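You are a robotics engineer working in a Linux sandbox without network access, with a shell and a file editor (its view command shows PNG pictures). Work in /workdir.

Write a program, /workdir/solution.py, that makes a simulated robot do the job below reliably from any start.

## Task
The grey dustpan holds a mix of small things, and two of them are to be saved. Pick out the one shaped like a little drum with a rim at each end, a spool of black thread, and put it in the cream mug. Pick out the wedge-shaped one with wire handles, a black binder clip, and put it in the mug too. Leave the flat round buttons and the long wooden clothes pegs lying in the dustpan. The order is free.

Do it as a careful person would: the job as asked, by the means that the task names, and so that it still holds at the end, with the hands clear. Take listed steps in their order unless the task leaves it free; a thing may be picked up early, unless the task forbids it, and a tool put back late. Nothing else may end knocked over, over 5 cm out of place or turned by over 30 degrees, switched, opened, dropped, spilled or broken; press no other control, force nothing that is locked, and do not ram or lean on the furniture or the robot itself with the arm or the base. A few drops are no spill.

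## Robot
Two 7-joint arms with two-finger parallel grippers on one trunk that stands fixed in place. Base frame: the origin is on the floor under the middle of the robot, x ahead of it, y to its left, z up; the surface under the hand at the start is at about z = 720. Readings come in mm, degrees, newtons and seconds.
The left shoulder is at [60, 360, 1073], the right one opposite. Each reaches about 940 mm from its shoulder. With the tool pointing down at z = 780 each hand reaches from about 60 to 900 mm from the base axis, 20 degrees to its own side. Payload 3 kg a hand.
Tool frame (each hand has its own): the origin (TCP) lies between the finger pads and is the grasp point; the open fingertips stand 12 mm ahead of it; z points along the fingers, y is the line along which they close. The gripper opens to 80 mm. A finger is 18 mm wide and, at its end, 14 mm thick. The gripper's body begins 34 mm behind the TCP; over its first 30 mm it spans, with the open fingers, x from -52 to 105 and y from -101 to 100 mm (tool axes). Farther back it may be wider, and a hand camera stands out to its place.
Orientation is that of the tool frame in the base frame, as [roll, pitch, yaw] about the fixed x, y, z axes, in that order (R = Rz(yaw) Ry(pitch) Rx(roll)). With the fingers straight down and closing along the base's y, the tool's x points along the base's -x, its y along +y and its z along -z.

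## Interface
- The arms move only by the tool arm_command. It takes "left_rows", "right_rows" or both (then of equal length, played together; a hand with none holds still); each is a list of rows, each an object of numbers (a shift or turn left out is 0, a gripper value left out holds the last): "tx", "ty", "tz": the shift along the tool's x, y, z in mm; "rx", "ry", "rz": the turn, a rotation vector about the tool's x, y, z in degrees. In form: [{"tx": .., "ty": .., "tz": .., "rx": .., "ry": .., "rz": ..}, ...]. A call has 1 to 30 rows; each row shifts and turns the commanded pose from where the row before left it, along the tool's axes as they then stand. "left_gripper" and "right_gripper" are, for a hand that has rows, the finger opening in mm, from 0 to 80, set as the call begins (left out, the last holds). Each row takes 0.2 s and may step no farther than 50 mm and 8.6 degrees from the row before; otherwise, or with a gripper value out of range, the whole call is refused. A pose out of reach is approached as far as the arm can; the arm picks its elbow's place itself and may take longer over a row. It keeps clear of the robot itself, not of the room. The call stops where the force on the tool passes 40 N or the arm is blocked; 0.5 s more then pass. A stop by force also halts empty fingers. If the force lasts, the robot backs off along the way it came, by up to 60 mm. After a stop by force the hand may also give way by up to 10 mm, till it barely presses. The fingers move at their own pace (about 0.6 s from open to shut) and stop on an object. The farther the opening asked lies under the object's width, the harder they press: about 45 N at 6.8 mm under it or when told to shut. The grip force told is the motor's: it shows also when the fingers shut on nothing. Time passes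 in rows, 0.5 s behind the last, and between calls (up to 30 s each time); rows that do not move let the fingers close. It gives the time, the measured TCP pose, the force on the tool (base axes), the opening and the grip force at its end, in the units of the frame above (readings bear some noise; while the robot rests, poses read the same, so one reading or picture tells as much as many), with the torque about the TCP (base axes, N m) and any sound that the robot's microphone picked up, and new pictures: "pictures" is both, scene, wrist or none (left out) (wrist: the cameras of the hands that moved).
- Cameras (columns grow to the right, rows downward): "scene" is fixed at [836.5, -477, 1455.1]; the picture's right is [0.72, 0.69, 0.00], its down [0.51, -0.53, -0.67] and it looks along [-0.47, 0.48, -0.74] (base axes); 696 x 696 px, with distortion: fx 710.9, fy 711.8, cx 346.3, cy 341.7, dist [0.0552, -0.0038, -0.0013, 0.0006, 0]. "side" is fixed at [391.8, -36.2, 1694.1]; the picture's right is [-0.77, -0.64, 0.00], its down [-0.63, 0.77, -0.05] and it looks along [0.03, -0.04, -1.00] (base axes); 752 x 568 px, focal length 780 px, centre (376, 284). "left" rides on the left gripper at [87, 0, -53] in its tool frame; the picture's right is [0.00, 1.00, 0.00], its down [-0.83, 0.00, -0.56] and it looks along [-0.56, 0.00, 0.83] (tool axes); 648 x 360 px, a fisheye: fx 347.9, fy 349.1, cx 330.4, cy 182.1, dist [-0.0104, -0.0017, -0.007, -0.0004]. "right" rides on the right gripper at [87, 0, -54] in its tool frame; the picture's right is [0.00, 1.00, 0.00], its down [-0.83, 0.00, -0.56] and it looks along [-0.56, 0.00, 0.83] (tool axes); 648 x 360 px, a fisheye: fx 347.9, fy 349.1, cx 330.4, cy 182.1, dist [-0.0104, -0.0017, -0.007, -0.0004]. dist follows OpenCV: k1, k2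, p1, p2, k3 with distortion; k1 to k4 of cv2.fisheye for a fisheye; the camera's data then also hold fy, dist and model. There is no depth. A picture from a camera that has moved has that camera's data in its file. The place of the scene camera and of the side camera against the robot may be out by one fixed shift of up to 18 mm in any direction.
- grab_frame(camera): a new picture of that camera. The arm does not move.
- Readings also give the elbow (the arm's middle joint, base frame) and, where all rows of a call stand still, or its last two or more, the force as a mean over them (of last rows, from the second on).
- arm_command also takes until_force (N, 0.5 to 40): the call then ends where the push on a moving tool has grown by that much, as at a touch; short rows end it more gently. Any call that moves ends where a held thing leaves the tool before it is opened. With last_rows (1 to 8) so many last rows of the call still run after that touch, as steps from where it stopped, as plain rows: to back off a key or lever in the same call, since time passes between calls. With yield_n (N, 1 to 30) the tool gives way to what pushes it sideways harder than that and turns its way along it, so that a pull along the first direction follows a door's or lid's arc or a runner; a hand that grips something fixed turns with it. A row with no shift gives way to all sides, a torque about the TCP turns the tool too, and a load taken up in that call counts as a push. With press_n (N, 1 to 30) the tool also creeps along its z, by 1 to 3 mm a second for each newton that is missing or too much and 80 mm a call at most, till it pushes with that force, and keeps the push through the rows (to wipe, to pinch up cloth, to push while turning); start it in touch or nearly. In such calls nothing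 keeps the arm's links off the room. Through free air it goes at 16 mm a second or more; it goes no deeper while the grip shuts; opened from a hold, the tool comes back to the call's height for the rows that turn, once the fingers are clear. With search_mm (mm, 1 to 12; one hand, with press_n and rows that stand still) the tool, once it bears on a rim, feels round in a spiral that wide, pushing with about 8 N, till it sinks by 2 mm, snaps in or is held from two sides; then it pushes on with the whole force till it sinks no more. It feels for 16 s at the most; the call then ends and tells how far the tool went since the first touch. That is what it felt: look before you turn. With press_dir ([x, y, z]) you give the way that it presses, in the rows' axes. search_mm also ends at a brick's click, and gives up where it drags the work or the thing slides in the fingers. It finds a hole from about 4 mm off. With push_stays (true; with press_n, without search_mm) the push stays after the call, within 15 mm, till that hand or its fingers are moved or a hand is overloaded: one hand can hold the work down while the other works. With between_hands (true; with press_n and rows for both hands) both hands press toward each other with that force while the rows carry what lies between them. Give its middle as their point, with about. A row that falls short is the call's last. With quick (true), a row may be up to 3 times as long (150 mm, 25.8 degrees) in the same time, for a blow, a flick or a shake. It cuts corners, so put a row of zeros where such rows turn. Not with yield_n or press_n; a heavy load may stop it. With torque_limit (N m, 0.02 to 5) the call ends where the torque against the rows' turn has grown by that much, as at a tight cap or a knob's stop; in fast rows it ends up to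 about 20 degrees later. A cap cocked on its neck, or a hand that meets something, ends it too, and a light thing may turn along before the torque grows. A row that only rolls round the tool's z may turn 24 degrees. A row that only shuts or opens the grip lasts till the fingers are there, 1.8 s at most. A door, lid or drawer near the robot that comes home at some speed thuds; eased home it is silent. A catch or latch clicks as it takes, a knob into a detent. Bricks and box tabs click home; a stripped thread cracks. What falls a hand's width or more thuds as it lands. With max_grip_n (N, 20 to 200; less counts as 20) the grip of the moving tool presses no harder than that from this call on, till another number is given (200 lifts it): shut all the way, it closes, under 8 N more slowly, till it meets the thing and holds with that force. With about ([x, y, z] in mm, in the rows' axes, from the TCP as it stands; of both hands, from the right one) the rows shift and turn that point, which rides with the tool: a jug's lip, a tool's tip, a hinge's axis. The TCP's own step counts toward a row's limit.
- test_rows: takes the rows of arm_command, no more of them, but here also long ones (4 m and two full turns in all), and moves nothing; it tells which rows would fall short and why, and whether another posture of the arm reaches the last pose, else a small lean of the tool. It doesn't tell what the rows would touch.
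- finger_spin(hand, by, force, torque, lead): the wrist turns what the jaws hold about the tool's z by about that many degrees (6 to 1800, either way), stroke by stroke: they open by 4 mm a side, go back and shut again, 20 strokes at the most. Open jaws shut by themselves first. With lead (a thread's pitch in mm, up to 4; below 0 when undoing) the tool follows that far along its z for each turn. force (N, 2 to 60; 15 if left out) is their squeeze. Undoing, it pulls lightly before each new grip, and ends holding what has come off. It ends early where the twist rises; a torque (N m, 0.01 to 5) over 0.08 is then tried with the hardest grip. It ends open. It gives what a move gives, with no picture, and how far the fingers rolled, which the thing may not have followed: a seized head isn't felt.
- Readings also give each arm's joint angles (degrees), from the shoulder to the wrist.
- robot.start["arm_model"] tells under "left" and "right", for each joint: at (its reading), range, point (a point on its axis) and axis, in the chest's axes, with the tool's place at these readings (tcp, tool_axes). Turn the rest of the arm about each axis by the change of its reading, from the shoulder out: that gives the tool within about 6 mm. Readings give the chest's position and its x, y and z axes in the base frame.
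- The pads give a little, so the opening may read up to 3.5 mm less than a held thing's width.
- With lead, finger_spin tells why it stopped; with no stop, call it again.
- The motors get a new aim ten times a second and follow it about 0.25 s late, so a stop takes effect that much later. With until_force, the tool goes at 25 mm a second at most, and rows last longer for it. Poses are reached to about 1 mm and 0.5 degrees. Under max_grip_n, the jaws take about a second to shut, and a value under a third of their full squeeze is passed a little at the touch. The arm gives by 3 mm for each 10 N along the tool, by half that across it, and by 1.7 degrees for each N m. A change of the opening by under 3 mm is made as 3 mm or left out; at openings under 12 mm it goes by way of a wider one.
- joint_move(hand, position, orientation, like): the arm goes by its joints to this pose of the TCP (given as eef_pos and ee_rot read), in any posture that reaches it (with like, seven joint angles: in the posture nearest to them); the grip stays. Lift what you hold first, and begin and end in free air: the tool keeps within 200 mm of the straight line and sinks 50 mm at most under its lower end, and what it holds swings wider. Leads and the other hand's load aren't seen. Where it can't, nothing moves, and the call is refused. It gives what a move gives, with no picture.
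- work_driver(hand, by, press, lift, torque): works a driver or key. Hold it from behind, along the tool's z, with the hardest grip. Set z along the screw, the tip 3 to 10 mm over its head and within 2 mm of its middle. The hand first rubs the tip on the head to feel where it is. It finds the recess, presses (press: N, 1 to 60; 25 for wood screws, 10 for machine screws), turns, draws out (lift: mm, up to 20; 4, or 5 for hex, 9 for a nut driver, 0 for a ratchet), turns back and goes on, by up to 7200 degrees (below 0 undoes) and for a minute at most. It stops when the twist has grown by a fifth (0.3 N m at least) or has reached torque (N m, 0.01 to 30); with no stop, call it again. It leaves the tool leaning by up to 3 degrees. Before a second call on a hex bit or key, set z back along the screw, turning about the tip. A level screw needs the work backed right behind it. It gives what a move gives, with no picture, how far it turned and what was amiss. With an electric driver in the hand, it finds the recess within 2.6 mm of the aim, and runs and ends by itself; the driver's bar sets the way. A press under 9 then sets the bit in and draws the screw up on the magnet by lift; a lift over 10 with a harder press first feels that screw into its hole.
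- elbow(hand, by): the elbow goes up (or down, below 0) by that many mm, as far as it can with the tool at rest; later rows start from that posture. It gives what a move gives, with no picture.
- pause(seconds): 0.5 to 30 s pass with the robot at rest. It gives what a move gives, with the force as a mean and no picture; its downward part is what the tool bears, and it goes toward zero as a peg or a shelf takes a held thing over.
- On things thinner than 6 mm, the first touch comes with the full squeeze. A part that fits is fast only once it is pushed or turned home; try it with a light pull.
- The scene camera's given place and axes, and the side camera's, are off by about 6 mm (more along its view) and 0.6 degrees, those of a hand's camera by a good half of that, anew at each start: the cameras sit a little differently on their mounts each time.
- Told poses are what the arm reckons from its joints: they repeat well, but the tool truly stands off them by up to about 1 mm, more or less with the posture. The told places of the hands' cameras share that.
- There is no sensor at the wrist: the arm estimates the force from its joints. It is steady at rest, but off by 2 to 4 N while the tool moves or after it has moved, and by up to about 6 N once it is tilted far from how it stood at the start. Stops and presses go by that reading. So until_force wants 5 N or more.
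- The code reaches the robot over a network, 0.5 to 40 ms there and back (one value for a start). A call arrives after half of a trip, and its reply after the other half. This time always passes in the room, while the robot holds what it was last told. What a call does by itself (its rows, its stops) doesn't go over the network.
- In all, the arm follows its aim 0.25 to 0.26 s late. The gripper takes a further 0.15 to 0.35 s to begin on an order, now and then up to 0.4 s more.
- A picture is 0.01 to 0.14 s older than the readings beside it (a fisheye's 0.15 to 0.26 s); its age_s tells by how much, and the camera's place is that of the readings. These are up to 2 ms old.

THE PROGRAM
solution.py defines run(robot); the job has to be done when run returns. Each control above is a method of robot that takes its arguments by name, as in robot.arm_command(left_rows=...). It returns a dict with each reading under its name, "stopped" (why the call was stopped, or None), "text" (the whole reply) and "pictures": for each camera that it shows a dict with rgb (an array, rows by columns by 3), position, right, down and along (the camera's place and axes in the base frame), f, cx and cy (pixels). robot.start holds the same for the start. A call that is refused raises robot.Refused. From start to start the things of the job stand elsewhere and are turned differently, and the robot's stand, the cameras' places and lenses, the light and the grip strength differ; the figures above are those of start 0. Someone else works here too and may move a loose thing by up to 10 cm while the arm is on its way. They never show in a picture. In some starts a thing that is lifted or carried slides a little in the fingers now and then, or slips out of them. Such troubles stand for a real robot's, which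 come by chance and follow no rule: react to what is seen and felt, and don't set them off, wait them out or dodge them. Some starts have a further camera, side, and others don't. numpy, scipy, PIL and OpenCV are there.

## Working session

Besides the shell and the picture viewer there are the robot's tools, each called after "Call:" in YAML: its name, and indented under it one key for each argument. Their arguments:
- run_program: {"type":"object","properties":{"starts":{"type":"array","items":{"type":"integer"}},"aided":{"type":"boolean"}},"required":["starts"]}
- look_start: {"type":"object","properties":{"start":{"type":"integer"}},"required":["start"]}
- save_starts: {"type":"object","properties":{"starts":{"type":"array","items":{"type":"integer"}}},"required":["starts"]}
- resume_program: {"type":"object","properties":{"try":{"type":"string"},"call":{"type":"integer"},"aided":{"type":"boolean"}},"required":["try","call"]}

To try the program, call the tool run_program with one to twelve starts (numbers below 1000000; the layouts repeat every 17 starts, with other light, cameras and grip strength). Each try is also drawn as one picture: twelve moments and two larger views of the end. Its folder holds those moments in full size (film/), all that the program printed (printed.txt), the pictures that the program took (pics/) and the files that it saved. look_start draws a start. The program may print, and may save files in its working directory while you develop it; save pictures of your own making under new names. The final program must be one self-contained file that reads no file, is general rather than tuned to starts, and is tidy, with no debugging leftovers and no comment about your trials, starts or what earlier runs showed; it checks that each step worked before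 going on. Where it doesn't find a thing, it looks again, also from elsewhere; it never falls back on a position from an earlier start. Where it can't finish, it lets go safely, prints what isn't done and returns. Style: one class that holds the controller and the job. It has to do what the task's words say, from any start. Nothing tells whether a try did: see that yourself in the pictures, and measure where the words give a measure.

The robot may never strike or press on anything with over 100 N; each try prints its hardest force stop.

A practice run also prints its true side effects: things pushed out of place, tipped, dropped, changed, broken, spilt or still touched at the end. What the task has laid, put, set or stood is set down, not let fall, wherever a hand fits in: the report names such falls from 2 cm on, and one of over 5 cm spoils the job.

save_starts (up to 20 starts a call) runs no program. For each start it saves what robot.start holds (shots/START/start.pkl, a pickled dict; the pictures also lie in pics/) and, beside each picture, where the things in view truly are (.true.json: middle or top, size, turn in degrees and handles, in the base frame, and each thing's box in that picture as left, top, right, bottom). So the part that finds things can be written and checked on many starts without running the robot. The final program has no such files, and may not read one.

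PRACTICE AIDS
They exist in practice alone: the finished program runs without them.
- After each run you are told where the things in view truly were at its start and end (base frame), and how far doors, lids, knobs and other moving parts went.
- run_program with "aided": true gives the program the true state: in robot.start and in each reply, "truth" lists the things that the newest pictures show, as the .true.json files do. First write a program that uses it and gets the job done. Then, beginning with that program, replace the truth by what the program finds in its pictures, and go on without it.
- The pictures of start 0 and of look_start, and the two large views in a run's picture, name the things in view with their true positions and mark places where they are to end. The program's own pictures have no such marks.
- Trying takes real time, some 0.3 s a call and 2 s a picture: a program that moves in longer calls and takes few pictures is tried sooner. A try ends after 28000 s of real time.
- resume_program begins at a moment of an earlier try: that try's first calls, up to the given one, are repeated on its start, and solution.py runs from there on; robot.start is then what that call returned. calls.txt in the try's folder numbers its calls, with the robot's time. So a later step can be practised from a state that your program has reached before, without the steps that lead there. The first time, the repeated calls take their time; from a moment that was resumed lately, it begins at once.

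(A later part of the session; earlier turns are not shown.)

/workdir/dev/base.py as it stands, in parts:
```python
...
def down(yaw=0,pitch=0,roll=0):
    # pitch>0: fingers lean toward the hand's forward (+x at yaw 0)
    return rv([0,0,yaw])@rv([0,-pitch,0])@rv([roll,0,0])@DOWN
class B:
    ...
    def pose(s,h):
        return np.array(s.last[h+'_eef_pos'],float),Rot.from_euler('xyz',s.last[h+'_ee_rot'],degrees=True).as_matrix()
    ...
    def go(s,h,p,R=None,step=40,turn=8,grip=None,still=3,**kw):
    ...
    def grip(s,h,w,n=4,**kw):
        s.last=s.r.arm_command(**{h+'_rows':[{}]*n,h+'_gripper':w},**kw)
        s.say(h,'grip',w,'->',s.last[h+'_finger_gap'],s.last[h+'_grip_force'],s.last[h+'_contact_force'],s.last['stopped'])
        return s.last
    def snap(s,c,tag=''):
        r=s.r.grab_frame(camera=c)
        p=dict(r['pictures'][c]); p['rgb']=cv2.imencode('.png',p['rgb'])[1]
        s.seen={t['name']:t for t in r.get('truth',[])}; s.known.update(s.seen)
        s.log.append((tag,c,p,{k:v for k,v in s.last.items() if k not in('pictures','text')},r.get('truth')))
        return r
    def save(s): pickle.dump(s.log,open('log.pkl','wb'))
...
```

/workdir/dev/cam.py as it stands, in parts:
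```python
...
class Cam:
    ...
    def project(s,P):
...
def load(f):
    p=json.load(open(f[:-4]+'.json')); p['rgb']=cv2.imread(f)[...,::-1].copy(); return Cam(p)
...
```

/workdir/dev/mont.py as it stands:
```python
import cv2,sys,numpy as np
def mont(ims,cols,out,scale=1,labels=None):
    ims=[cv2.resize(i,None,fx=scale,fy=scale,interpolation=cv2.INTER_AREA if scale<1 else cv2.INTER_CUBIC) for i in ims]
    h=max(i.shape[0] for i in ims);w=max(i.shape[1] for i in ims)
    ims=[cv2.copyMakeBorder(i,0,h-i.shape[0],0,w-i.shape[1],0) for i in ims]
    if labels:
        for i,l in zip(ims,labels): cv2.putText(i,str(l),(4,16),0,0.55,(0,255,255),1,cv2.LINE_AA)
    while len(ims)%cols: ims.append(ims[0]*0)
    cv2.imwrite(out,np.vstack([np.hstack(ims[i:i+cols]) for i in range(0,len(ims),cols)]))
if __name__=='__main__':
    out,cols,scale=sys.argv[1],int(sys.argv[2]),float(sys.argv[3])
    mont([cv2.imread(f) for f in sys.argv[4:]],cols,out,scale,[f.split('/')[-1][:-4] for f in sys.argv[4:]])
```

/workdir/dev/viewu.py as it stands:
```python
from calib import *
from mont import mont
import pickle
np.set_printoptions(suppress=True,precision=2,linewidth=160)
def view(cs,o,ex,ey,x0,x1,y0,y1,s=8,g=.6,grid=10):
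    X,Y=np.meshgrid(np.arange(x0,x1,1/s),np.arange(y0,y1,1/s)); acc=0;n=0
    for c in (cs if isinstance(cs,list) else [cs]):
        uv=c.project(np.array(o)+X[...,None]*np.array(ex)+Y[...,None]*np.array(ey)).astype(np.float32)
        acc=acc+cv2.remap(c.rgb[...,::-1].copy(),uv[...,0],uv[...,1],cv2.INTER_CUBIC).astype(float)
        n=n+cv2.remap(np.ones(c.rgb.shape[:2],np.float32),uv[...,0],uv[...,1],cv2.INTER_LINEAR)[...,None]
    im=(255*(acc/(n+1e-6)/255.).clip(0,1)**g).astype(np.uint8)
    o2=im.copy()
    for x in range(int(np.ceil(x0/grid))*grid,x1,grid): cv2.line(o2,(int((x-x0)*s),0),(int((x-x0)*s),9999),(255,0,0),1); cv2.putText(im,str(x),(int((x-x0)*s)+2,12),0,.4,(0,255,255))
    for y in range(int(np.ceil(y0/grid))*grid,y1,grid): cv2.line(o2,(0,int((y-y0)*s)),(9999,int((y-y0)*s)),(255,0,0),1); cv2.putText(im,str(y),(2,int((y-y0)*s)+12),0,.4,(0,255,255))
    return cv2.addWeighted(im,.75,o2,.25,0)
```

Call:
run_program:
  starts: [1,3,4,5,6,7,8,9]
  aided: true

```text
start 1: the program ran to its end; ended at 125 s after 84 calls; force stops 0; side effects: none; picture: runs/005_start1/film.png
truly, at the start (base frame, mm): thread spool middle [590.0, 60.0, 745.0], turned 90.0 degrees; mug middle [614.0, -165.0, 767.0], turned -150.0 degrees; binder clip middle [650.0, 140.0, 732.0], turned 90.0 degrees; clothes peg middle [580.0, 181.0, 729.0], turned 90.0 degrees; button middle [580.0, 130.0, 726.0], turned 90.0 degrees; dustpan middle [658.0, 100.0, 752.0], turned -180.0 degrees; marker pen middle [400.0, -290.0, 729.0], turned 102.0 degrees; tape dispenser middle [390.0, -100.0, 756.0], turned 82.0 degrees; button middle [650.0, 80.0, 725.0], turned 90.0 degrees; button middle [570.0, 10.0, 726.0], turned 90.0 degrees; clothes peg middle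 [660.0, 20.0, 728.0], turned 90.0 degrees
truly, at the end (base frame, mm): thread spool middle [619.0, -158.0, 747.0], turned 92.0 degrees; mug middle [613.0, -165.0, 767.0], turned -150.0 degrees; binder clip middle [632.0, -156.0, 735.0], turned 99.0 degrees; clothes peg middle [660.0, 20.0, 728.0], turned 90.0 degrees; button middle [570.0, 10.0, 726.0], turned 90.0 degrees; button middle [650.0, 80.0, 725.0], turned 90.0 degrees; dustpan middle [658.0, 100.0, 752.0], turned -180.0 degrees; tape dispenser middle [390.0, -100.0, 756.0], turned 82.0 degrees; button middle [580.0, 130.0, 726.0], turned 90.0 degrees; marker pen middle [400.0, -290.0, 729.0], turned 102.0 degrees; clothes peg middle [580.0, 181.0, 729.0], turned 90.0 degrees; L pouch zip middle [1037.0, -240.0, 721.0], turned 90.0 degrees; M pouch zip middle [1017.0, 70.0, 721.0], turned 90.0 degrees
truly, parts that move: M pouch zip pull turns from 0 (shut) to 175 (open) degrees: -0 at the start, -0 to -0 on the way, -0 at the end; M pouch zip slider slides from 191 (shut) to 0 (open) mm: 0 at the start, 0 to 0 on the way, 0 at the end; L pouch zip pull turns from 0 (shut) to 175 (open) degrees: -0 at the start, -0 to -0 on the way, -0 at the end; L pouch zip slider slides from 191 (shut) to 0 (open) mm: 0 at the start, 0 to 0 on the way, 0 at the end
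moved at hover binder clip [650. 140. 732.] [663. 168. 732.] 90.0

start 3: the program ran to its end; ended at 115 s after 76 calls; force stops 0; side effects: none; picture: runs/005_start3/film.png
truly, at the start (base frame, mm): thread spool middle [590.0, 110.0, 745.0], turned 90.0 degrees; mug middle [690.0, -229.0, 767.0], turned -143.0 degrees; binder clip middle [650.0, 190.0, 732.0], turned 90.0 degrees; clothes peg middle [580.0, 231.0, 729.0], turned 90.0 degrees; button middle [580.0, 180.0, 726.0], turned 90.0 degrees; dustpan middle [658.0, 150.0, 752.0], turned -180.0 degrees; button middle [650.0, 130.0, 725.0], turned 90.0 degrees; button middle [570.0, 60.0, 726.0], turned 90.0 degrees; clothes peg middle [660.0, 70.0, 728.0], turned 90.0 degrees; tape dispenser middle [390.0, -50.0, 756.0], turned 82.0 degrees; marker pen middle [400.0, -240.0, 729.0], turned 102.0 degrees
truly, at the end (base frame, mm): thread spool middle [684.0, -218.0, 755.0], turned 73.0 degrees; mug middle [690.0, -229.0, 767.0], turned -143.0 degrees; binder clip middle [701.0, -219.0, 735.0], turned 103.0 degrees; clothes peg middle [660.0, 70.0, 728.0], turned 90.0 degrees; L pouch zip middle [1037.0, -190.0, 721.0], turned 90.0 degrees; button middle [570.0, 60.0, 726.0], turned 90.0 degrees; marker pen middle [400.0, -240.0, 729.0], turned 102.0 degrees; button middle [650.0, 130.0, 725.0], turned 90.0 degrees; M pouch zip slider middle [1017.0, 25.0, 724.0], slid to 0.0 (shut 191.0, open 0.0); M pouch zip pull middle [1017.0, 34.0, 728.0], turned to -0.0 degrees (shut 0.0, open 175.0); clothes peg middle [580.0, 231.0, 729.0], turned 90.0 degrees; dustpan middle [658.0, 150.0, 752.0], turned -180.0 degrees; tape dispenser middle [390.0, -50.0, 756.0], turned 82.0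 degrees; button middle [580.0, 180.0, 726.0], turned 90.0 degrees; empty zip pouch middle [1147.0, -190.0, 723.0], its own corners [[1256.0, -296.0, 728.0], [1256.0, -83.0, 728.0], [1043.0, -82.0, 722.0], [1043.0, -297.0, 722.0]], 100% lying open
truly, parts that move: M pouch zip pull turns from 0 (shut) to 175 (open) degrees: -0 at the start, -0 to -0 on the way, -0 at the end; M pouch zip slider slides from 191 (shut) to 0 (open) mm: 0 at the start, 0 to 0 on the way, 0 at the end

start 4: the program ran to its end; ended at 102 s after 69 calls; force stops 0; side effects: none; picture: runs/005_start4/film.png
truly, at the start (base frame, mm): thread spool middle [540.0, 110.0, 745.0], turned 90.0 degrees; mug middle [750.0, -96.0, 767.0], turned 87.0 degrees; binder clip middle [600.0, 190.0, 732.0], turned 90.0 degrees; clothes peg middle [530.0, 231.0, 729.0], turned 90.0 degrees; dustpan middle [608.0, 150.0, 752.0], turned -180.0 degrees; button middle [530.0, 180.0, 726.0], turned 90.0 degrees; button middle [600.0, 130.0, 725.0], turned 90.0 degrees; clothes peg middle [610.0, 70.0, 728.0], turned 90.0 degrees; marker pen middle [350.0, -240.0, 729.0], turned 102.0 degrees; button middle [520.0, 60.0, 726.0], turned 90.0 degrees; tape dispenser middle [340.0, -50.0, 756.0], turned 82.0 degrees
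truly, at the end (base frame, mm): thread spool middle [756.0, -125.0, 748.0], turned 28.0 degrees; mug middle [750.0, -96.0, 767.0], turned 87.0 degrees; binder clip middle [622.0, 243.0, 732.0], turned 90.0 degrees; L pouch zip middle [987.0, -190.0, 721.0], turned 90.0 degrees; clothes peg middle [612.0, 75.0, 728.0], turned 90.0 degrees; M pouch zip slider middle [967.0, 25.0, 724.0], slid to 0.0 (shut 191.0, open 0.0); M pouch zip pull middle [967.0, 34.0, 728.0], turned to -0.0 degrees (shut 0.0, open 175.0); L pouch zip pull middle [987.0, -276.0, 728.0], turned to -0.0 degrees (shut 0.0, open 175.0); L pouch zip slider middle [987.0, -285.0, 724.0], slid to 0.0 (shut 191.0, open 0.0); button middle [601.0, 135.0, 725.0], turned 90.0 degrees; button middle [522.0, 64.0, 726.0], turned 90.0 degrees; M pouch zip middle [967.0, 120.0, 721.0], turned 90.0 degrees; dustpan middle [609.0, 155.0, 752.0], turned -180.0 degrees; empty zip pouch middle [1097.0, -190.0, 723.0], its own corners [[1206.0, -296.0, 728.0], [1206.0, -83.0, 728.0], [993.0, -82.0, 722.0], [993.0, -297.0, 722.0]], 100% lying open; clothes peg middle [531.0, 235.0, 729.0], turned 90.0 degrees; button middle [531.0, 183.0, 726.0], turned 90.0 degrees
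truly, parts that move: M pouch zip pull turns from 0 (shut) to 175 (open) degrees: -0 at the start, -0 to -0 on the way, -0 at the end; M pouch zip slider slides from 191 (shut) to 0 (open) mm: 0 at the start, 0 to 0 on the way, 0 at the end; L pouch zip pull turns from 0 (shut) to 175 (open) degrees: -0 at the start, -0 to -0 on the way, -0 at the end; L pouch zip slider slides from 191 (shut) to 0 (open) mm: 0 at the start, 0 to 0 on the way, 0 at the end
moved at hover binder clip [600. 190. 732.] [621. 239. 732.] 89.0
missed binder clip [621. 239. 732.] [622. 243. 732.]
missed binder clip [622. 243. 732.] [622. 243. 732.]

start 5: the program ran to its end; ended at 133 s after 90 calls; force stops 0; side effects: none; picture: runs/005_start5/film.png
truly, at the start (base frame, mm): thread spool middle [590.0, 60.0, 745.0], turned 90.0 degrees; mug middle [554.0, -229.0, 767.0], turned 141.0 degrees; binder clip middle [650.0, 140.0, 732.0], turned 90.0 degrees; clothes peg middle [580.0, 181.0, 729.0], turned 90.0 degrees; button middle [580.0, 130.0, 726.0], turned 90.0 degrees; dustpan middle [658.0, 100.0, 752.0], turned -180.0 degrees; marker pen middle [400.0, -290.0, 729.0], turned 102.0 degrees
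truly, at the end (base frame, mm): thread spool middle [541.0, -177.0, 748.0], turned 73.0 degrees; mug middle [527.0, -164.0, 767.0], turned 138.0 degrees; binder clip middle [545.0, -90.0, 728.0], turned 90.0 degrees; button middle [570.0, 10.0, 726.0], turned 90.0 degrees; tape dispenser middle [390.0, -100.0, 756.0], turned 82.0 degrees; clothes peg middle [660.0, 20.0, 728.0], turned 90.0 degrees; marker pen middle [400.0, -290.0, 729.0], turned 102.0 degrees; button middle [650.0, 80.0, 725.0], turned 90.0 degrees; dustpan middle [658.0, 100.0, 752.0], turned -180.0 degrees; button middle [580.0, 130.0, 726.0], turned 90.0 degrees; clothes peg middle [580.0, 181.0, 729.0], turned 90.0 degrees
truly, parts that move: M pouch zip pull turns from 0 (shut) to 175 (open) degrees: -0 at the start, -0 to -0 on the way, -0 at the end; M pouch zip slider slides from 191 (shut) to 0 (open) mm: 0 at the start, 0 to 0 on the way, 0 at the end
missed binder clip [545. -90. 728.] [545. -90. 728.]
missed binder clip [545. -90. 728.] [545. -90. 728.]
missed binder clip [545. -90. 728.] [545. -90. 728.]

start 6: the program ran to its end; ended at 91 s after 59 calls; force stops 0; side effects: none; picture: runs/005_start6/film.png
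truly, at the start (base frame, mm): thread spool middle [540.0, 60.0, 745.0], turned 90.0 degrees; mug middle [600.0, -212.0, 767.0], turned 5.0 degrees; binder clip middle [600.0, 140.0, 732.0], turned 90.0 degrees; clothes peg middle [530.0, 181.0, 729.0], turned 90.0 degrees; button middle [530.0, 130.0, 726.0], turned 90.0 degrees; dustpan middle [608.0, 100.0, 752.0], turned -180.0 degrees; button middle [600.0, 80.0, 725.0], turned 90.0 degrees; clothes peg middle [610.0, 20.0, 728.0], turned 90.0 degrees; button middle [520.0, 10.0, 726.0], turned 90.0 degrees; marker pen middle [350.0, -290.0, 729.0], turned 102.0 degrees
truly, at the end (base frame, mm): thread spool middle [566.0, -221.0, 754.0], turned 60.0 degrees; mug middle [600.0, -212.0, 767.0], turned 5.0 degrees; binder clip middle [582.0, -211.0, 735.0], turned 106.0 degrees; clothes peg middle [610.0, 20.0, 728.0], turned 90.0 degrees; button middle [520.0, 10.0, 726.0], turned 90.0 degrees; marker pen middle [350.0, -290.0, 729.0], turned 102.0 degrees; button middle [600.0, 80.0, 725.0], turned 90.0 degrees; tape dispenser middle [340.0, -100.0, 756.0], turned 82.0 degrees; dustpan middle [608.0, 100.0, 752.0], turned -180.0 degrees; button middle [530.0, 130.0, 726.0], turned 90.0 degrees; L pouch zip middle [987.0, -240.0, 721.0], turned 90.0 degrees; clothes peg middle [530.0, 181.0, 729.0], turned 90.0 degrees; M pouch zip slider middle [967.0, -25.0, 724.0], slid to 0.0 (shut 191.0, open 0.0); M pouch zip pull middle [967.0, -16.0, 728.0], turned to -0.0 degrees (shut 0.0, open 175.0)
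truly, parts that move: M pouch zip pull turns from 0 (shut) to 175 (open) degrees: -0 at the start, -0 to -0 on the way, -0 at the end; M pouch zip slider slides from 191 (shut) to 0 (open) mm: 0 at the start, 0 to 0 on the way, 0 at the end; L pouch zip slider slides from 191 (shut) to 0 (open) mm: 0 at the start, 0 to 0 on the way, 0 at the end

start 7: the program ran to its end; ended at 88 s after 54 calls; force stops 0; side effects: none; picture: runs/005_start7/film.png
truly, at the start (base frame, mm): thread spool middle [590.0, 110.0, 745.0], turned 90.0 degrees; mug middle [606.0, -231.0, 767.0], turned -60.0 degrees; binder clip middle [650.0, 190.0, 732.0], turned 90.0 degrees; marker pen middle [400.0, -240.0, 729.0], turned 102.0 degrees; clothes peg middle [580.0, 231.0, 729.0], turned 90.0 degrees; button middle [580.0, 180.0, 726.0], turned 90.0 degrees; tape dispenser middle [390.0, -50.0, 756.0], turned 82.0 degrees; dustpan middle [658.0, 150.0, 752.0], turned -180.0 degrees; button middle [650.0, 130.0, 725.0], turned 90.0 degrees; button middle [570.0, 60.0, 726.0], turned 90.0 degrees; clothes peg middle [660.0, 70.0, 728.0], turned 90.0 degrees
truly, at the end (base frame, mm): thread spool middle [595.0, -213.0, 748.0], turned 64.0 degrees; mug middle [606.0, -231.0, 767.0], turned -60.0 degrees; binder clip middle [533.0, -50.0, 745.0], turned 74.0 degrees; marker pen middle [400.0, -240.0, 729.0], turned 102.0 degrees; button middle [570.0, 60.0, 726.0], turned 90.0 degrees; clothes peg middle [660.0, 70.0, 728.0], turned 90.0 degrees; tape dispenser middle [390.0, -50.0, 756.0], turned 82.0 degrees; button middle [650.0, 130.0, 725.0], turned 90.0 degrees; dustpan middle [658.0, 150.0, 752.0], turned -180.0 degrees; clothes peg middle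 [580.0, 231.0, 729.0], turned 90.0 degrees; button middle [580.0, 180.0, 726.0], turned 90.0 degrees; L pouch zip middle [1037.0, -190.0, 721.0], turned 90.0 degrees
truly, parts that move: M pouch zip pull turns from 0 (shut) to 175 (open) degrees: -0 at the start, -0 to -0 on the way, -0 at the end; M pouch zip slider slides from 191 (shut) to 0 (open) mm: 0 at the start, 0 to 0 on the way, 0 at the end
SLIP binder clip stopped in row 10 (left hand): the held thing left the tool; the commanded pose is now the measured one [561.3, -86.2, 811.2] 6.9
{'name': 'binder clip', 'centre': [533.0, -50.0, 745.0], 'size': [32.0, 53.0, 17.0], 'yaw': 74.0, 'tilt': 97, 'foot_top_z': [718.0, 772.0]}

start 8: the program ran to its end; ended at 91 s after 59 calls; force stops 0; side effects: none; picture: runs/005_start8/film.png
truly, at the start (base frame, mm): thread spool middle [540.0, 60.0, 745.0], turned 90.0 degrees; mug middle [612.0, -240.0, 767.0], turned -1.0 degrees; binder clip middle [600.0, 140.0, 732.0], turned 90.0 degrees; clothes peg middle [530.0, 181.0, 729.0], turned 90.0 degrees; button middle [530.0, 130.0, 726.0], turned 90.0 degrees; marker pen middle [350.0, -290.0, 729.0], turned 102.0 degrees; dustpan middle [608.0, 100.0, 752.0], turned 180.0 degrees; tape dispenser middle [340.0, -100.0, 756.0], turned 82.0 degrees; button middle [600.0, 80.0, 725.0], turned 90.0 degrees; button middle [520.0, 10.0, 726.0], turned 90.0 degrees; clothes peg middle [610.0, 20.0, 728.0], turned 90.0 degrees
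truly, at the end (base frame, mm): thread spool middle [584.0, -242.0, 748.0], turned 99.0 degrees; mug middle [612.0, -240.0, 767.0], turned -1.0 degrees; binder clip middle [594.0, -237.0, 735.0], turned 101.0 degrees; clothes peg middle [610.0, 20.0, 728.0], turned 90.0 degrees; button middle [520.0, 10.0, 726.0], turned 90.0 degrees; marker pen middle [350.0, -290.0, 729.0], turned 102.0 degrees; button middle [600.0, 80.0, 725.0], turned 90.0 degrees; tape dispenser middle [340.0, -100.0, 756.0], turned 82.0 degrees; dustpan middle [608.0, 100.0, 752.0], turned 180.0 degrees; L pouch zip middle [987.0, -240.0, 721.0], turned 90.0 degrees; button middle [530.0, 130.0, 726.0], turned 90.0 degrees; clothes peg middle [530.0, 181.0, 729.0], turned 90.0 degrees
truly, parts that move: M pouch zip pull turns from 0 (shut) to 175 (open) degrees: -0 at the start, -0 to -0 on the way, -0 at the end; M pouch zip slider slides from 191 (shut) to 0 (open) mm: 0 at the start, 0 to 0 on the way, 0 at the end

start 9: the program ran to its end; ended at 116 s after 76 calls; force stops 0; side effects: none; picture: runs/005_start9/film.png
truly, at the start (base frame, mm): thread spool middle [590.0, 60.0, 745.0], turned 90.0 degrees; mug middle [653.0, -279.0, 767.0], turned 35.0 degrees; binder clip middle [650.0, 140.0, 732.0], turned 90.0 degrees; clothes peg middle [580.0, 181.0, 729.0], turned 90.0 degrees; button middle [580.0, 130.0, 726.0], turned 90.0 degrees; dustpan middle [658.0, 100.0, 752.0], turned 180.0 degrees; button middle [650.0, 80.0, 725.0], turned 90.0 degrees; clothes peg middle [660.0, 20.0, 728.0], turned 90.0 degrees; button middle [570.0, 10.0, 726.0], turned 90.0 degrees; tape dispenser middle [390.0, -100.0, 756.0], turned 82.0 degrees; marker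 pen middle [400.0, -290.0, 729.0], turned 102.0 degrees
truly, at the end (base frame, mm): thread spool middle [645.0, -283.0, 741.0], turned -26.0 degrees; mug middle [653.0, -279.0, 767.0], turned 35.0 degrees; binder clip middle [629.0, -304.0, 752.0], turned 147.0 degrees; marker pen middle [400.0, -290.0, 729.0], turned 102.0 degrees; clothes peg middle [660.0, 20.0, 728.0], turned 90.0 degrees; button middle [570.0, 10.0, 726.0], turned 90.0 degrees; tape dispenser middle [390.0, -100.0, 756.0], turned 82.0 degrees; L pouch zip middle [1037.0, -240.0, 721.0], turned 90.0 degrees; button middle [650.0, 80.0, 725.0], turned 90.0 degrees; dustpan middle [658.0, 100.0, 752.0], turned 180.0 degrees; clothes peg middle [580.0, 181.0, 729.0], turned 90.0 degrees
truly, parts that move: M pouch zip pull turns from 0 (shut) to 175 (open) degrees: -0 at the start, -0 to -0 on the way, -0 at the end; M pouch zip slider slides from 191 (shut) to 0 (open) mm: 0 at the start, 0 to 0 on the way, 0 at the end; L pouch zip slider slides from 191 (shut) to 0 (open) mm: 0 at the start, 0 to 0 on the way, 0 at the end
```

```bash
cd /workdir; for s in 4 5 7; do echo == $s; grep -n -B1 -A1 -E "stopped|in hand" runs/005_start$s/log.txt | cut -c1-175 | sed 's/; the commanded.*//' | head -24; done; grep -h "in hand" runs/005_start[1369]/log.txt | awk '{$1="";print}' | uniq | head -40; python3 - <<'E'
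import pickle
for s in (5,):
    L=pickle.load(open(f'/workdir/runs/005_start{s}/log.pkl','rb'))
    for tag,c,p,st,tr in L:
        print(tag,c,st[c+'_eef_pos'] if c!='side' else '',[t['centre'] for t in tr if t['name']=='mug'],end=' | ')
E
```

```text
== 4
15-41.5 left go [636.5 238.7 786. ] -> [636.3 238.6 786. ] err 0.2 mm 0.3 deg F [0.9, 0.9, -0.6] gap 46.0 0.1 None
16:42.6 left go [636.5 238.7 741. ] -> [636.1 238.8 779.9] err 38.9 mm 0.4 deg F [-1.2, 0.4, 0.4] gap 46.0 0.2 stopped in row 3 (left hand): the force on the tool changed by a
17-45.2 left grip 0 -> 0.0 17.7 [-1.8, -0.1, -0.1] None
--
22-57.6 left go [637.5 243.  786. ] -> [637.7 243.1 786. ] err 0.2 mm 0.4 deg F [-0.8, 0.0, -1.0] gap 45.6 0.1 None
23:58.8 left go [637.5 243.  741. ] -> [637.6 243.1 779.9] err 38.9 mm 0.4 deg F [-0.7, -0.2, 1.3] gap 45.6 0.1 stopped in row 3 (left hand): the force on the tool changed by 
24-61.6 left grip 0 -> 0.0 17.3 [-0.8, -0.4, 0.6] None
--
33-86.6 right go [542. 114. 790.] -> [541.6 114.1 789.8] err 0.5 mm 0.2 deg F [0.5, 0.5, 0.1] gap 26.7 22.9 None
34:86.6   in hand [-0.2 -0.3 16.8] 0 90.0
35-88.2 right go [541.6 114.1 885. ] -> [541.9 113.7 884.8] err 0.5 mm 0.0 deg F [-0.6, 0.3, 2.2] gap 26.7 23.2 None
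36-91.5 right go [ 749. -115.  885.] -> [ 748.5 -115.8  884. ] err 1.4 mm 0.2 deg F [-0.3, -0.1, 2.1] gap 26.7 23.1 None
37:91.5   in hand [-0.4 -0.4 17. ] 1 65.0
38-93.3 right go [ 749. -115.  862.] -> [ 748.9 -115.2  861.8] err 0.3 mm 0.2 deg F [0.6, 0.5, 0.8] gap 26.7 22.9 None
39:93.3   in hand [-0.2  0.1 16.8] 1 65.0
40-96.8 right go [ 749. -115.  814.] -> [ 749.1 -114.6  813.8] err 0.4 mm 0.2 deg F [0.7, 0.8, -0.3] gap 26.7 22.8 None
41:96.8   in hand [ 0.2 -0.4 16.8] 1 65.0
42-98.8 right grip 31.7 -> 31.5 0.0 [-0.2, 0.9, 0.0] None
== 5
17-43.3 left go [560.  -90.1 745. ] -> [560.3 -90.8 745.4] err 0.9 mm 0.1 deg F [0.2, 0.9, -0.8] gap 31.2 20.7 None
18:44.8 left go [560.  -90.1 730. ] -> [560.3 -90.1 738. ] err 8.0 mm 0.1 deg F [-0.1, 1.4, 0.1] gap 31.2 21.2 stopped in row 5 (left hand): the force on the tool changed by a
19-46.5 left grip 46 -> 46.4 0.1 [-0.3, 1.5, -0.3] None
--
24-62.4 right go [560.5 -90.  782. ] -> [560.4 -89.9 781.6] err 0.4 mm 0.4 deg F [-0.8, -0.1, 1.9] gap 46.0 0.1 None
25:63.5 right go [560.5 -90.  737. ] -> [560.7 -89.9 780.8] err 43.8 mm 0.5 deg F [-0.3, -0.2, 2.8] gap 46.0 0.1 stopped in row 3 (right hand): the force on the tool changed b
26-66.1 right grip 0 -> 0.0 16.4 [0.8, -1.1, 1.6] None
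--
31-78.6 right go [560.5 -90.  782. ] -> [561.4 -90.3 782. ] err 0.9 mm 0.4 deg F [1.1, -1.4, 1.0] gap 45.6 0.0 None
32:79.7 right go [560.5 -90.  737. ] -> [561.7 -90.  780.8] err 43.8 mm 0.5 deg F [-0.1, -1.1, -0.3] gap 45.6 0.0 stopped in row 3 (right hand): the force on the tool changed 
33-82.5 right grip 0 -> 0.0 16.4 [0.7, -1.3, -0.9] None
--
38-94.8 right go [560.5 -90.  782. ] -> [559.9 -89.8 782.4] err 0.7 mm 0.2 deg F [0.2, -0.4, 1.7] gap 45.6 0.0 None
39:95.8 right go [560.5 -90.  737. ] -> [559.9 -89.7 781. ] err 44.0 mm 0.2 deg F [0.1, 1.3, 1.8] gap 45.6 0.1 stopped in row 2 (right hand): the force on the tool changed by 
40-98.4 right grip 0 -> 0.0 15.4 [0.4, 1.0, 1.7] None
--
48-117.6 right go [590.  60. 790.] -> [590.   59.9 789.9] err 0.1 mm 0.4 deg F [-1.0, -0.7, 0.3] gap 26.5 21.1 None
49:117.6   in hand [-0.6  0.9 16.9] 0 91.0
50-119.2 right go [590.   59.9 885. ] -> [589.8  60.7 885.4] err 0.9 mm 0.0 deg F [0.3, 0.1, -1.1] gap 26.5 21.0 None
51-122.1 right go [ 541.1 -176.7  885. ] -> [ 541. -177.  885.] err 0.3 mm 0.3 deg F [-0.5, 0.4, 0.7] gap 26.5 20.9 None
52:122.1   in hand [-0.   0.1 17. ] 0 73.0
53-123.8 right go [ 541.1 -176.7  862. ] -> [ 541.3 -176.2  862.2] err 0.6 mm 0.4 deg F [1.9, -0.4, 2.0] gap 26.5 20.9 None
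54:123.8   in hand [-0.8 -0.2 17.2] 0 73.0
55-127.6 right go [ 541.1 -176.7  814. ] -> [ 541.4 -176.2  814.4] err 0.7 mm 0.4 deg F [1.7, -1.8, 1.7] gap 26.5 21.4 None
== 7
15-40.4 left go [665.2 189.8 810. ] -> [664.9 189.7 809.4] err 0.7 mm 0.1 deg F [-1.0, -0.6, -0.2] gap 31.3 27.4 None
16:43.1 left go [560 -90 810] -> [561.3 -86.2 811.2] err 4.2 mm 0.1 deg F [-0.3, -1.1, 0.7] gap 6.9 0.0 stopped in row 10 (left hand): the held thing left the tool; the comman
17-47.6 left grip 60 -> 60.5 0.1 [-0.5, -1.5, 0.9] None
--
25-71.6 right go [590. 110. 790.] -> [590.1 110.2 790.4] err 0.5 mm 0.2 deg F [-2.3, -0.2, -1.5] gap 26.7 27.1 None
26:71.6   in hand [ 0.2 -0.1 16.4] 1 90.0
27-73.1 right go [590.1 110.2 885. ] -> [589.8 110.2 885.7] err 0.8 mm 0.0 deg F [0.2, 0.7, -1.9] gap 26.7 28.0 None
28-76.4 right go [ 596.5 -214.5  885. ] -> [ 596.9 -215.   883.2] err 1.9 mm 0.1 deg F [-2.3, 1.5, -0.1] gap 26.7 27.7 None
29:76.4   in hand [-0.1 -0.1 16.2] 1 64.0
30-78.2 right go [ 596.5 -214.5  862. ] -> [ 596.  -214.3  861.7] err 0.6 mm 0.1 deg F [-0.6, -0.2, 0.4] gap 26.7 28.4 None
31:78.2   in hand [-0.1  0.3 16.7] 1 64.0
32-81.7 right go [ 596.5 -214.5  814. ] -> [ 596.2 -214.6  814.1] err 0.3 mm 0.1 deg F [-1.2, -0.5, 0.4] gap 26.7 27.4 None
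33:81.7   in hand [ 0.   0.6 17.1] 1 64.0
34-84.4 right grip 31.7 -> 31.5 0.1 [-0.9, -0.4, 0.4] None
 in hand [15.8 -0. 11.3] 4 89.0
 in hand [14.9 -0.1 16.3] 10 110.0
 in hand [15.4 -0.3 16.1] 10 110.0
 in hand [15. 0.3 15.9] 10 110.0
 in hand [-0.8 0.5 16.5] 0 90.0
 in hand [ 0.1 -0.2 16.2] 1 71.0
 in hand [ 0.1 -0.1 16.4] 1 71.0
 in hand [-0.1 0.6 16.1] 0 71.0
 in hand [15.3 -0.1 8. ] 0 90.0
 in hand [15.8 -0.4 8.8] 1 103.0
 in hand [15.6 -0.5 7.9] 0 103.0
 in hand [15.4 -0.9 8.1] 0 103.0
 in hand [-0.3 -0.3 17.1] 1 90.0
 in hand [ 0.3 -0.1 17.1] 1 61.0
 in hand [-0.2 -0.2 16.6] 1 61.0
 in hand [-0. 0.1 17.5] 1 61.0
 in hand [15.3 0.1 9.5] 0 89.0
 in hand [15.5 0.2 9.2] 0 105.0
 in hand [15.8 0.5 9.2] 0 106.0
 in hand [15.4 0.1 9.7] 0 105.0
 in hand [ 0.3 -0.6 18.1] 1 90.0
 in hand [ 0.3 0.4 17.3] 1 65.0
 in hand [ 0. -0.3 18.1] 1 64.0
 in hand [ 0.5 -0.4 18.1] 1 64.0
 in hand [16.9 0.2 9.4] 1 90.0
 in hand [17. 0.4 8.5] 0 97.0
 in hand [16.4 -0. 9.1] 1 97.0
 in hand [17.2 0.1 9.1] 1 97.0
 in hand [-0.8 0.4 17.4] 1 90.0
 in hand [-0.9 -0.2 17. ] 0 58.0
 in hand [-0.6 0.5 16.9] 0 58.0
 in hand [-0.5 -0.2 16.8] 1 58.0
survey right [588.5, -130.6, 1048.4] [[554.0, -229.0, 767.0]] | survey right [556.4, -205.6, 982.4] [[554.0, -229.0, 767.0]] | survey right [556.7, -54.3, 982.0] [[554.0, -229.0, 767.0]] | survey left [588.5, 130.7, 1049.0] [[554.0, -229.0, 767.0]] | survey left [556.9, 53.6, 982.7] [[554.0, -229.0, 767.0]] | survey left [555.7, 206.3, 982.2] [[554.0, -229.0, 767.0]] | look binder clip left [649.8, 139.2, 859.9] [[554.0, -229.0, 767.0]] | look binder clip left [650.5, 140.2, 860.1] [[554.0, -229.0, 767.0]] | hover binder clip left [665.2, 140.6, 786.4] [[554.0, -229.0, 767.0]] | down binder clip left [665.3, 139.7, 741.3] [[554.0, -229.0, 767.0]] | relay left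 [560.3, -89.6, 900.4] [[554.0, -229.0, 767.0]] | look binder clip right [545.1, -90.0, 859.4] [[532.0, -155.0, 767.0]] | look binder clip right [545.3, -90.1, 859.9] [[532.0, -155.0, 767.0]] | hover binder clip right [560.4, -89.9, 781.6] [[527.0, -164.0, 767.0]] | down binder clip right [560.7, -89.9, 780.8] [[527.0, -164.0, 767.0]] | again right [560.0, -91.1, 959.6] [[527.0, -164.0, 767.0]] | look binder clip right [545.6, -89.6, 859.8] [[527.0, -164.0, 767.0]] | look binder clip right [544.7, -89.8, 859.6] [[527.0, -164.0, 767.0]] | hover binder clip right [561.4, -90.3, 782.0] [[527.0, -164.0, 767.0]] | down binder clip right [561.7, -90.0, 780.8] [[527.0, -164.0, 767.0]] | again right [559.9, -89.6, 959.7] [[527.0, -164.0, 767.0]] | look binder clip right [545.1, -90.7, 860.2] [[527.0, -164.0, 767.0]] | look binder clip right [545.7, -89.5, 860.3] [[527.0, -164.0, 767.0]] | hover binder clip right [559.9, -89.8, 782.4] [[527.0, -164.0, 767.0]] | down binder clip right [559.9, -89.7, 781.0] [[527.0, -164.0, 767.0]] | again right [560.6, -91.2, 959.9] [[527.0, -164.0, 767.0]] | look thread spool right [590.0, 61.0, 860.6] [[527.0, -164.0, 767.0]] | look thread spool right [590.0, 60.2, 861.4] [[527.0, -164.0, 767.0]] | hover thread spool right [590.4, 59.3, 807.0] [[527.0, -164.0, 767.0]] | down thread spool right [589.4, 60.1, 762.7] [[527.0, -164.0, 767.0]] | lifted thread spool right [590.0, 59.9, 789.9] [[527.0, -164.0, 767.0]] | over mug thread spool right [541.0, -177.0, 885.0] [[527.0, -164.0, 767.0]] | near mug thread spool right [541.3, -176.2, 862.2] [[527.0, -164.0, 767.0]] | in mouth thread spool right [541.4, -176.2, 814.4] [[527.0, -164.0, 767.0]] | inside right [579.3, -162.5, 893.3] [[527.0, -164.0, 767.0]] | 
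```

```bash
cd /workdir/dev; cat > data.py <<'E'
from viewu import *
import os
def run(name):
    L=pickle.load(open(f'/workdir/runs/{name}/log.pkl','rb')); out=[]
    for tag,c,p,st,tr in L:
        p=dict(p); p['rgb']=cv2.imdecode(p['rgb'],1)
        out.append(dict(tag=tag,cam=c,p=p,st=st,truth={t['name']:t for t in tr or []},all=tr))
    return out
E
python3 - <<'E'
from data import *
ims=[];lab=[]
for s in (1,3,4,5,6,7,8,9):
    L=run(f'005_start{s}')
    for tag in ('survey','look binder clip','hover binder clip','inside'):
        e=[e for e in L if e['tag']==tag]; e=e[-1] if tag=='inside' else e[0]
        ims.append(e['p']['rgb'][...,::-1].copy()); lab.append(f'{s} {tag}')
mont(ims,4,'m.png',.65,lab)
E
```

```text
(no output)
```

View /workdir/dev/m.png

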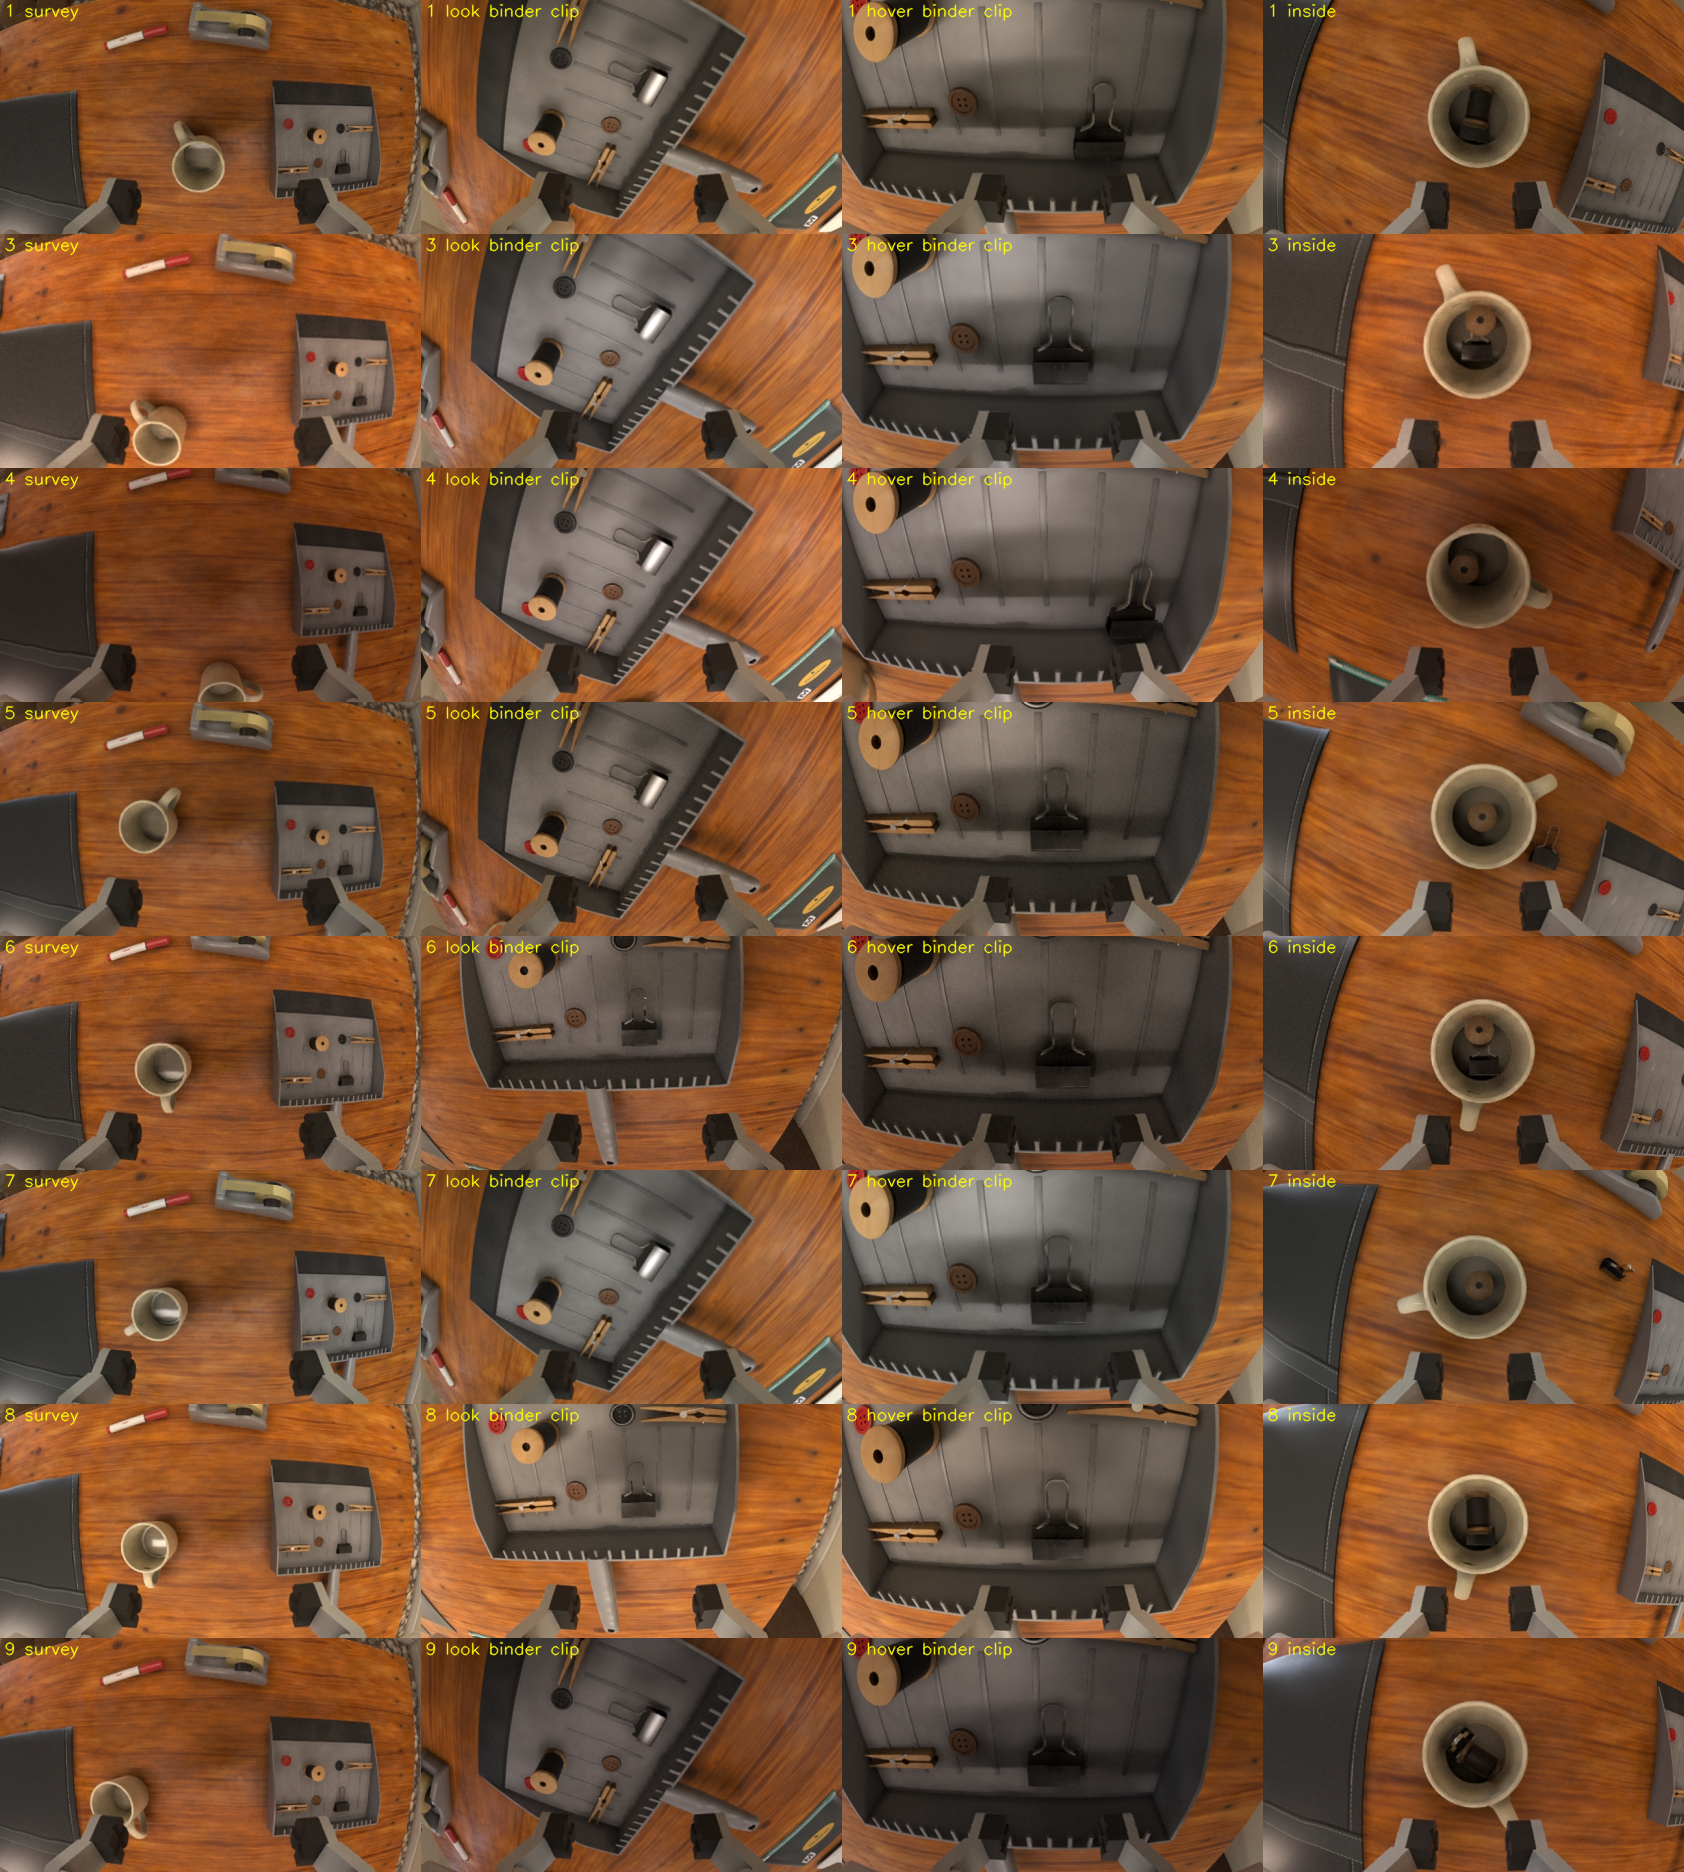

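```bash
cd /workdir; cat > dev/e5.py <<'E'
def run(robot):
    b=B(robot); h='left'
    b.go('right',[450,-450,1050],down())
    b.go(h,[600,190,860],down(),grip=46); b.go(h,[615,190,786],down()); b.snap(h,'a')
    def rep(t):
        b.snap(h,t); print(t,b.pose(h)[0],b.last[h+'_contact_force'],[(b.known[n]['centre'],b.known[n]['yaw'],b.known[n]['tilt']) for n in('binder clip','dustpan')])
    rep('start')
    c=np.array(b.known['binder clip']['centre'])
    p=np.array([min(c[0]+16,627),min(c[1],240)])
    b.go(h,[*p,790],down(),grip=0)
    b.go(h,[*p,760],down(),step=10)
    b.go(h,[*p,740],down(),step=2,until_force=5); rep('touch')
    q=b.pose(h)[0]
    b.go(h,q+[-20,-35,0],down(),step=4,press_n=3); rep('dragged')
    q=b.pose(h)[0]
    b.go(h,q+[0,0,40],down()); rep('up')
    # handle grasp
    t=b.known['binder clip']; c=np.array(t['centre']); a=t['yaw']-90; u=np.array([np.cos(np.radians(a)),np.sin(np.radians(a))])
    p=c[:2]-10*u
    b.go(h,[*p,780],down(a),grip=22); b.go(h,[*p,737],down(a),step=5,until_force=6); b.grip(h,0,8,max_grip_n=40); print(b.last[h+'_finger_gap']); rep('handle')
    b.go(h,[*p,790],down(a),step=15); rep('lifted'); b.go(h,[p[0],p[1]+60,790],down(a+40)); b.go(h,[*p,790],down(a)); rep('swung')
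    b.go(h,[*p,738],down(a),step=10); b.grip(h,24); b.go(h,[*p,790],down(a)); rep('put')
    # along grasp
    t=b.known['binder clip']; c=np.array(t['centre']); a=t['yaw']-90; u=np.array([np.cos(np.radians(a)),np.sin(np.radians(a))])
    b.go(h,[*(c[:2]+16*u),790],down(a),grip=40); b.go(h,[*(c[:2]+16*u),738],down(a),step=10); b.grip(h,0,8); b.go(h,[*(c[:2]+16*u),790],down(a))
    b.go(h,[520,-50+400,800],down(0)); b.go(h,[520,350,735],down(0),step=10); b.grip(h,44); b.go(h,[520,350,790],down(0)); rep('table')
    t=b.known['binder clip']; c=np.array(t['centre']); a=t['yaw']-90; u=np.array([np.cos(np.radians(a)),np.sin(np.radians(a))])
    p=c[:2]+15*u
    b.go(h,[*p,790],down(a-90),grip=30); b.go(h,[*p,735],down(a-90),step=2,until_force=5); rep('along down'); b.go(h,b.pose(h)[0]+[0,0,1.5],down(a-90)); b.grip(h,0,8); print(b.last[h+'_finger_gap']); b.go(h,[*p,790],down(a-90),step=15); rep('along lifted')
    b.save()
E
cat dev/base.py dev/e5.py > solution.py; cd dev; python3 - <<'E'
from data import *
def col(c,P):
    uv=c.project(np.array(P,float)).round().astype(int); ok=(uv[:,0]>=0)&(uv[:,0]<648)&(uv[:,1]>=0)&(uv[:,1]<270); uv=uv[ok]
    if not len(uv): return '      -       '
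    m=np.median(cv2.blur(c.rgb,(3,3))[uv[:,1],uv[:,0]].astype(float),0); return '%3d %5.2f %4.2f'%(m.mean(),np.log(m[0]/m[2]),np.log(m[0]/m[1]))
a=np.linspace(0,6.28,20)[:,None]; ring=np.c_[np.cos(a),np.sin(a),0*a]
print('wood(5,50,95 of log r/b) | pan | flange | peg | rim | mug inside')
for s in (1,3,4,5,6,7,8,9):
    L=run(f'005_start{s}')
    for e in (L[1],L[4]):
        c=Cam(e['p']); T=L[0]['truth']|e['truth']; f=cv2.blur(c.rgb.astype(np.float32),(3,3))+1; w=np.log(f[...,0]/f[...,2]); g=np.log(f[...,0]/f[...,1])
        sp=np.array(T['thread spool']['centre']); m=T['mug']; y=np.radians(m['yaw']); m=np.array(m['centre'])-19*np.array([np.cos(y),np.sin(y),0])
        print(s,e['cam'][0],np.percentile(w[w>.9],[5,50,95]),'%.2f'%np.median(g[w>.9]),'|',col(c,sp+[25,50,-21]+8*ring),'|',col(c,sp+[0,0,22]+8*ring),'|',col(c,sp+[-10,121,-12]+ring*[2,25,0]),'|',col(c,m+[0,0,48]+37*ring),'|',col(c,m+[0,0,48]+28*ring))
E
```

```text
wood(5,50,95 of log r/b) | pan | flange | peg | rim | mug inside
1 r [1.01 1.37 1.77] 0.58 |       -        |       -        |       -        | 144  0.53 0.24 |  88  0.53 0.18
1 l [1.03 1.43 1.8 ] 0.57 | 135  0.21 0.09 | 126  0.35 0.14 | 116  0.54 0.21 | 109  1.41 0.56 | 156  0.61 0.26
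3 r [1.06 1.51 1.88] 0.65 |       -        |       -        |       -        | 114  1.03 0.53 |  95  0.68 0.26
3 l [0.96 1.3  1.64] 0.54 | 133  0.10 0.06 | 159  0.62 0.26 | 124  0.58 0.25 | 116  0.96 0.49 | 106  0.45 0.15
4 r [1.1  1.55 1.97] 0.67 |       -        |       -        |       -        |       -        |       -       
4 l [0.98 1.34 1.71] 0.57 | 122  0.16 0.10 | 123  0.57 0.27 | 109  0.39 0.18 | 105  0.96 0.45 | 100  0.54 0.19
5 r [1.06 1.37 1.75] 0.58 |       -        |       -        |       -        | 107  0.69 0.41 |  93  0.47 0.15
5 l [1.04 1.47 1.85] 0.60 | 119  0.22 0.11 | 134  0.77 0.30 |  80  0.93 0.41 |       -        |       -       
6 r [1.04 1.42 1.78] 0.60 |       -        | 135  0.81 0.33 |       -        | 161  0.43 0.17 |  88  0.50 0.18
6 l [1.02 1.44 1.83] 0.60 | 111  0.22 0.12 | 119  0.83 0.35 |  81  0.82 0.34 |       -        |       -       
7 r [0.97 1.27 1.59] 0.53 |       -        |       -        |       -        | 177  0.29 0.09 |  99  0.41 0.13
7 l [0.95 1.3  1.64] 0.52 | 124  0.08 0.03 | 144  0.64 0.23 |  86  0.73 0.30 |       -        |       -       
8 r [1.03 1.4  1.74] 0.58 |       -        | 163  0.83 0.32 |       -        | 162  0.43 0.15 | 109  0.54 0.18
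8 l [1.07 1.43 1.77] 0.61 | 163  0.27 0.15 | 179  0.84 0.35 | 108  0.93 0.41 |       -        |       -       
9 r [1.02 1.4  1.78] 0.61 |       -        |       -        |       -        | 106  0.70 0.34 |  96  0.48 0.19
9 l [1.01 1.45 1.95] 0.61 |  89  0.18 0.12 | 100  0.77 0.32 |  61  0.84 0.36 |       -        |       -       
```

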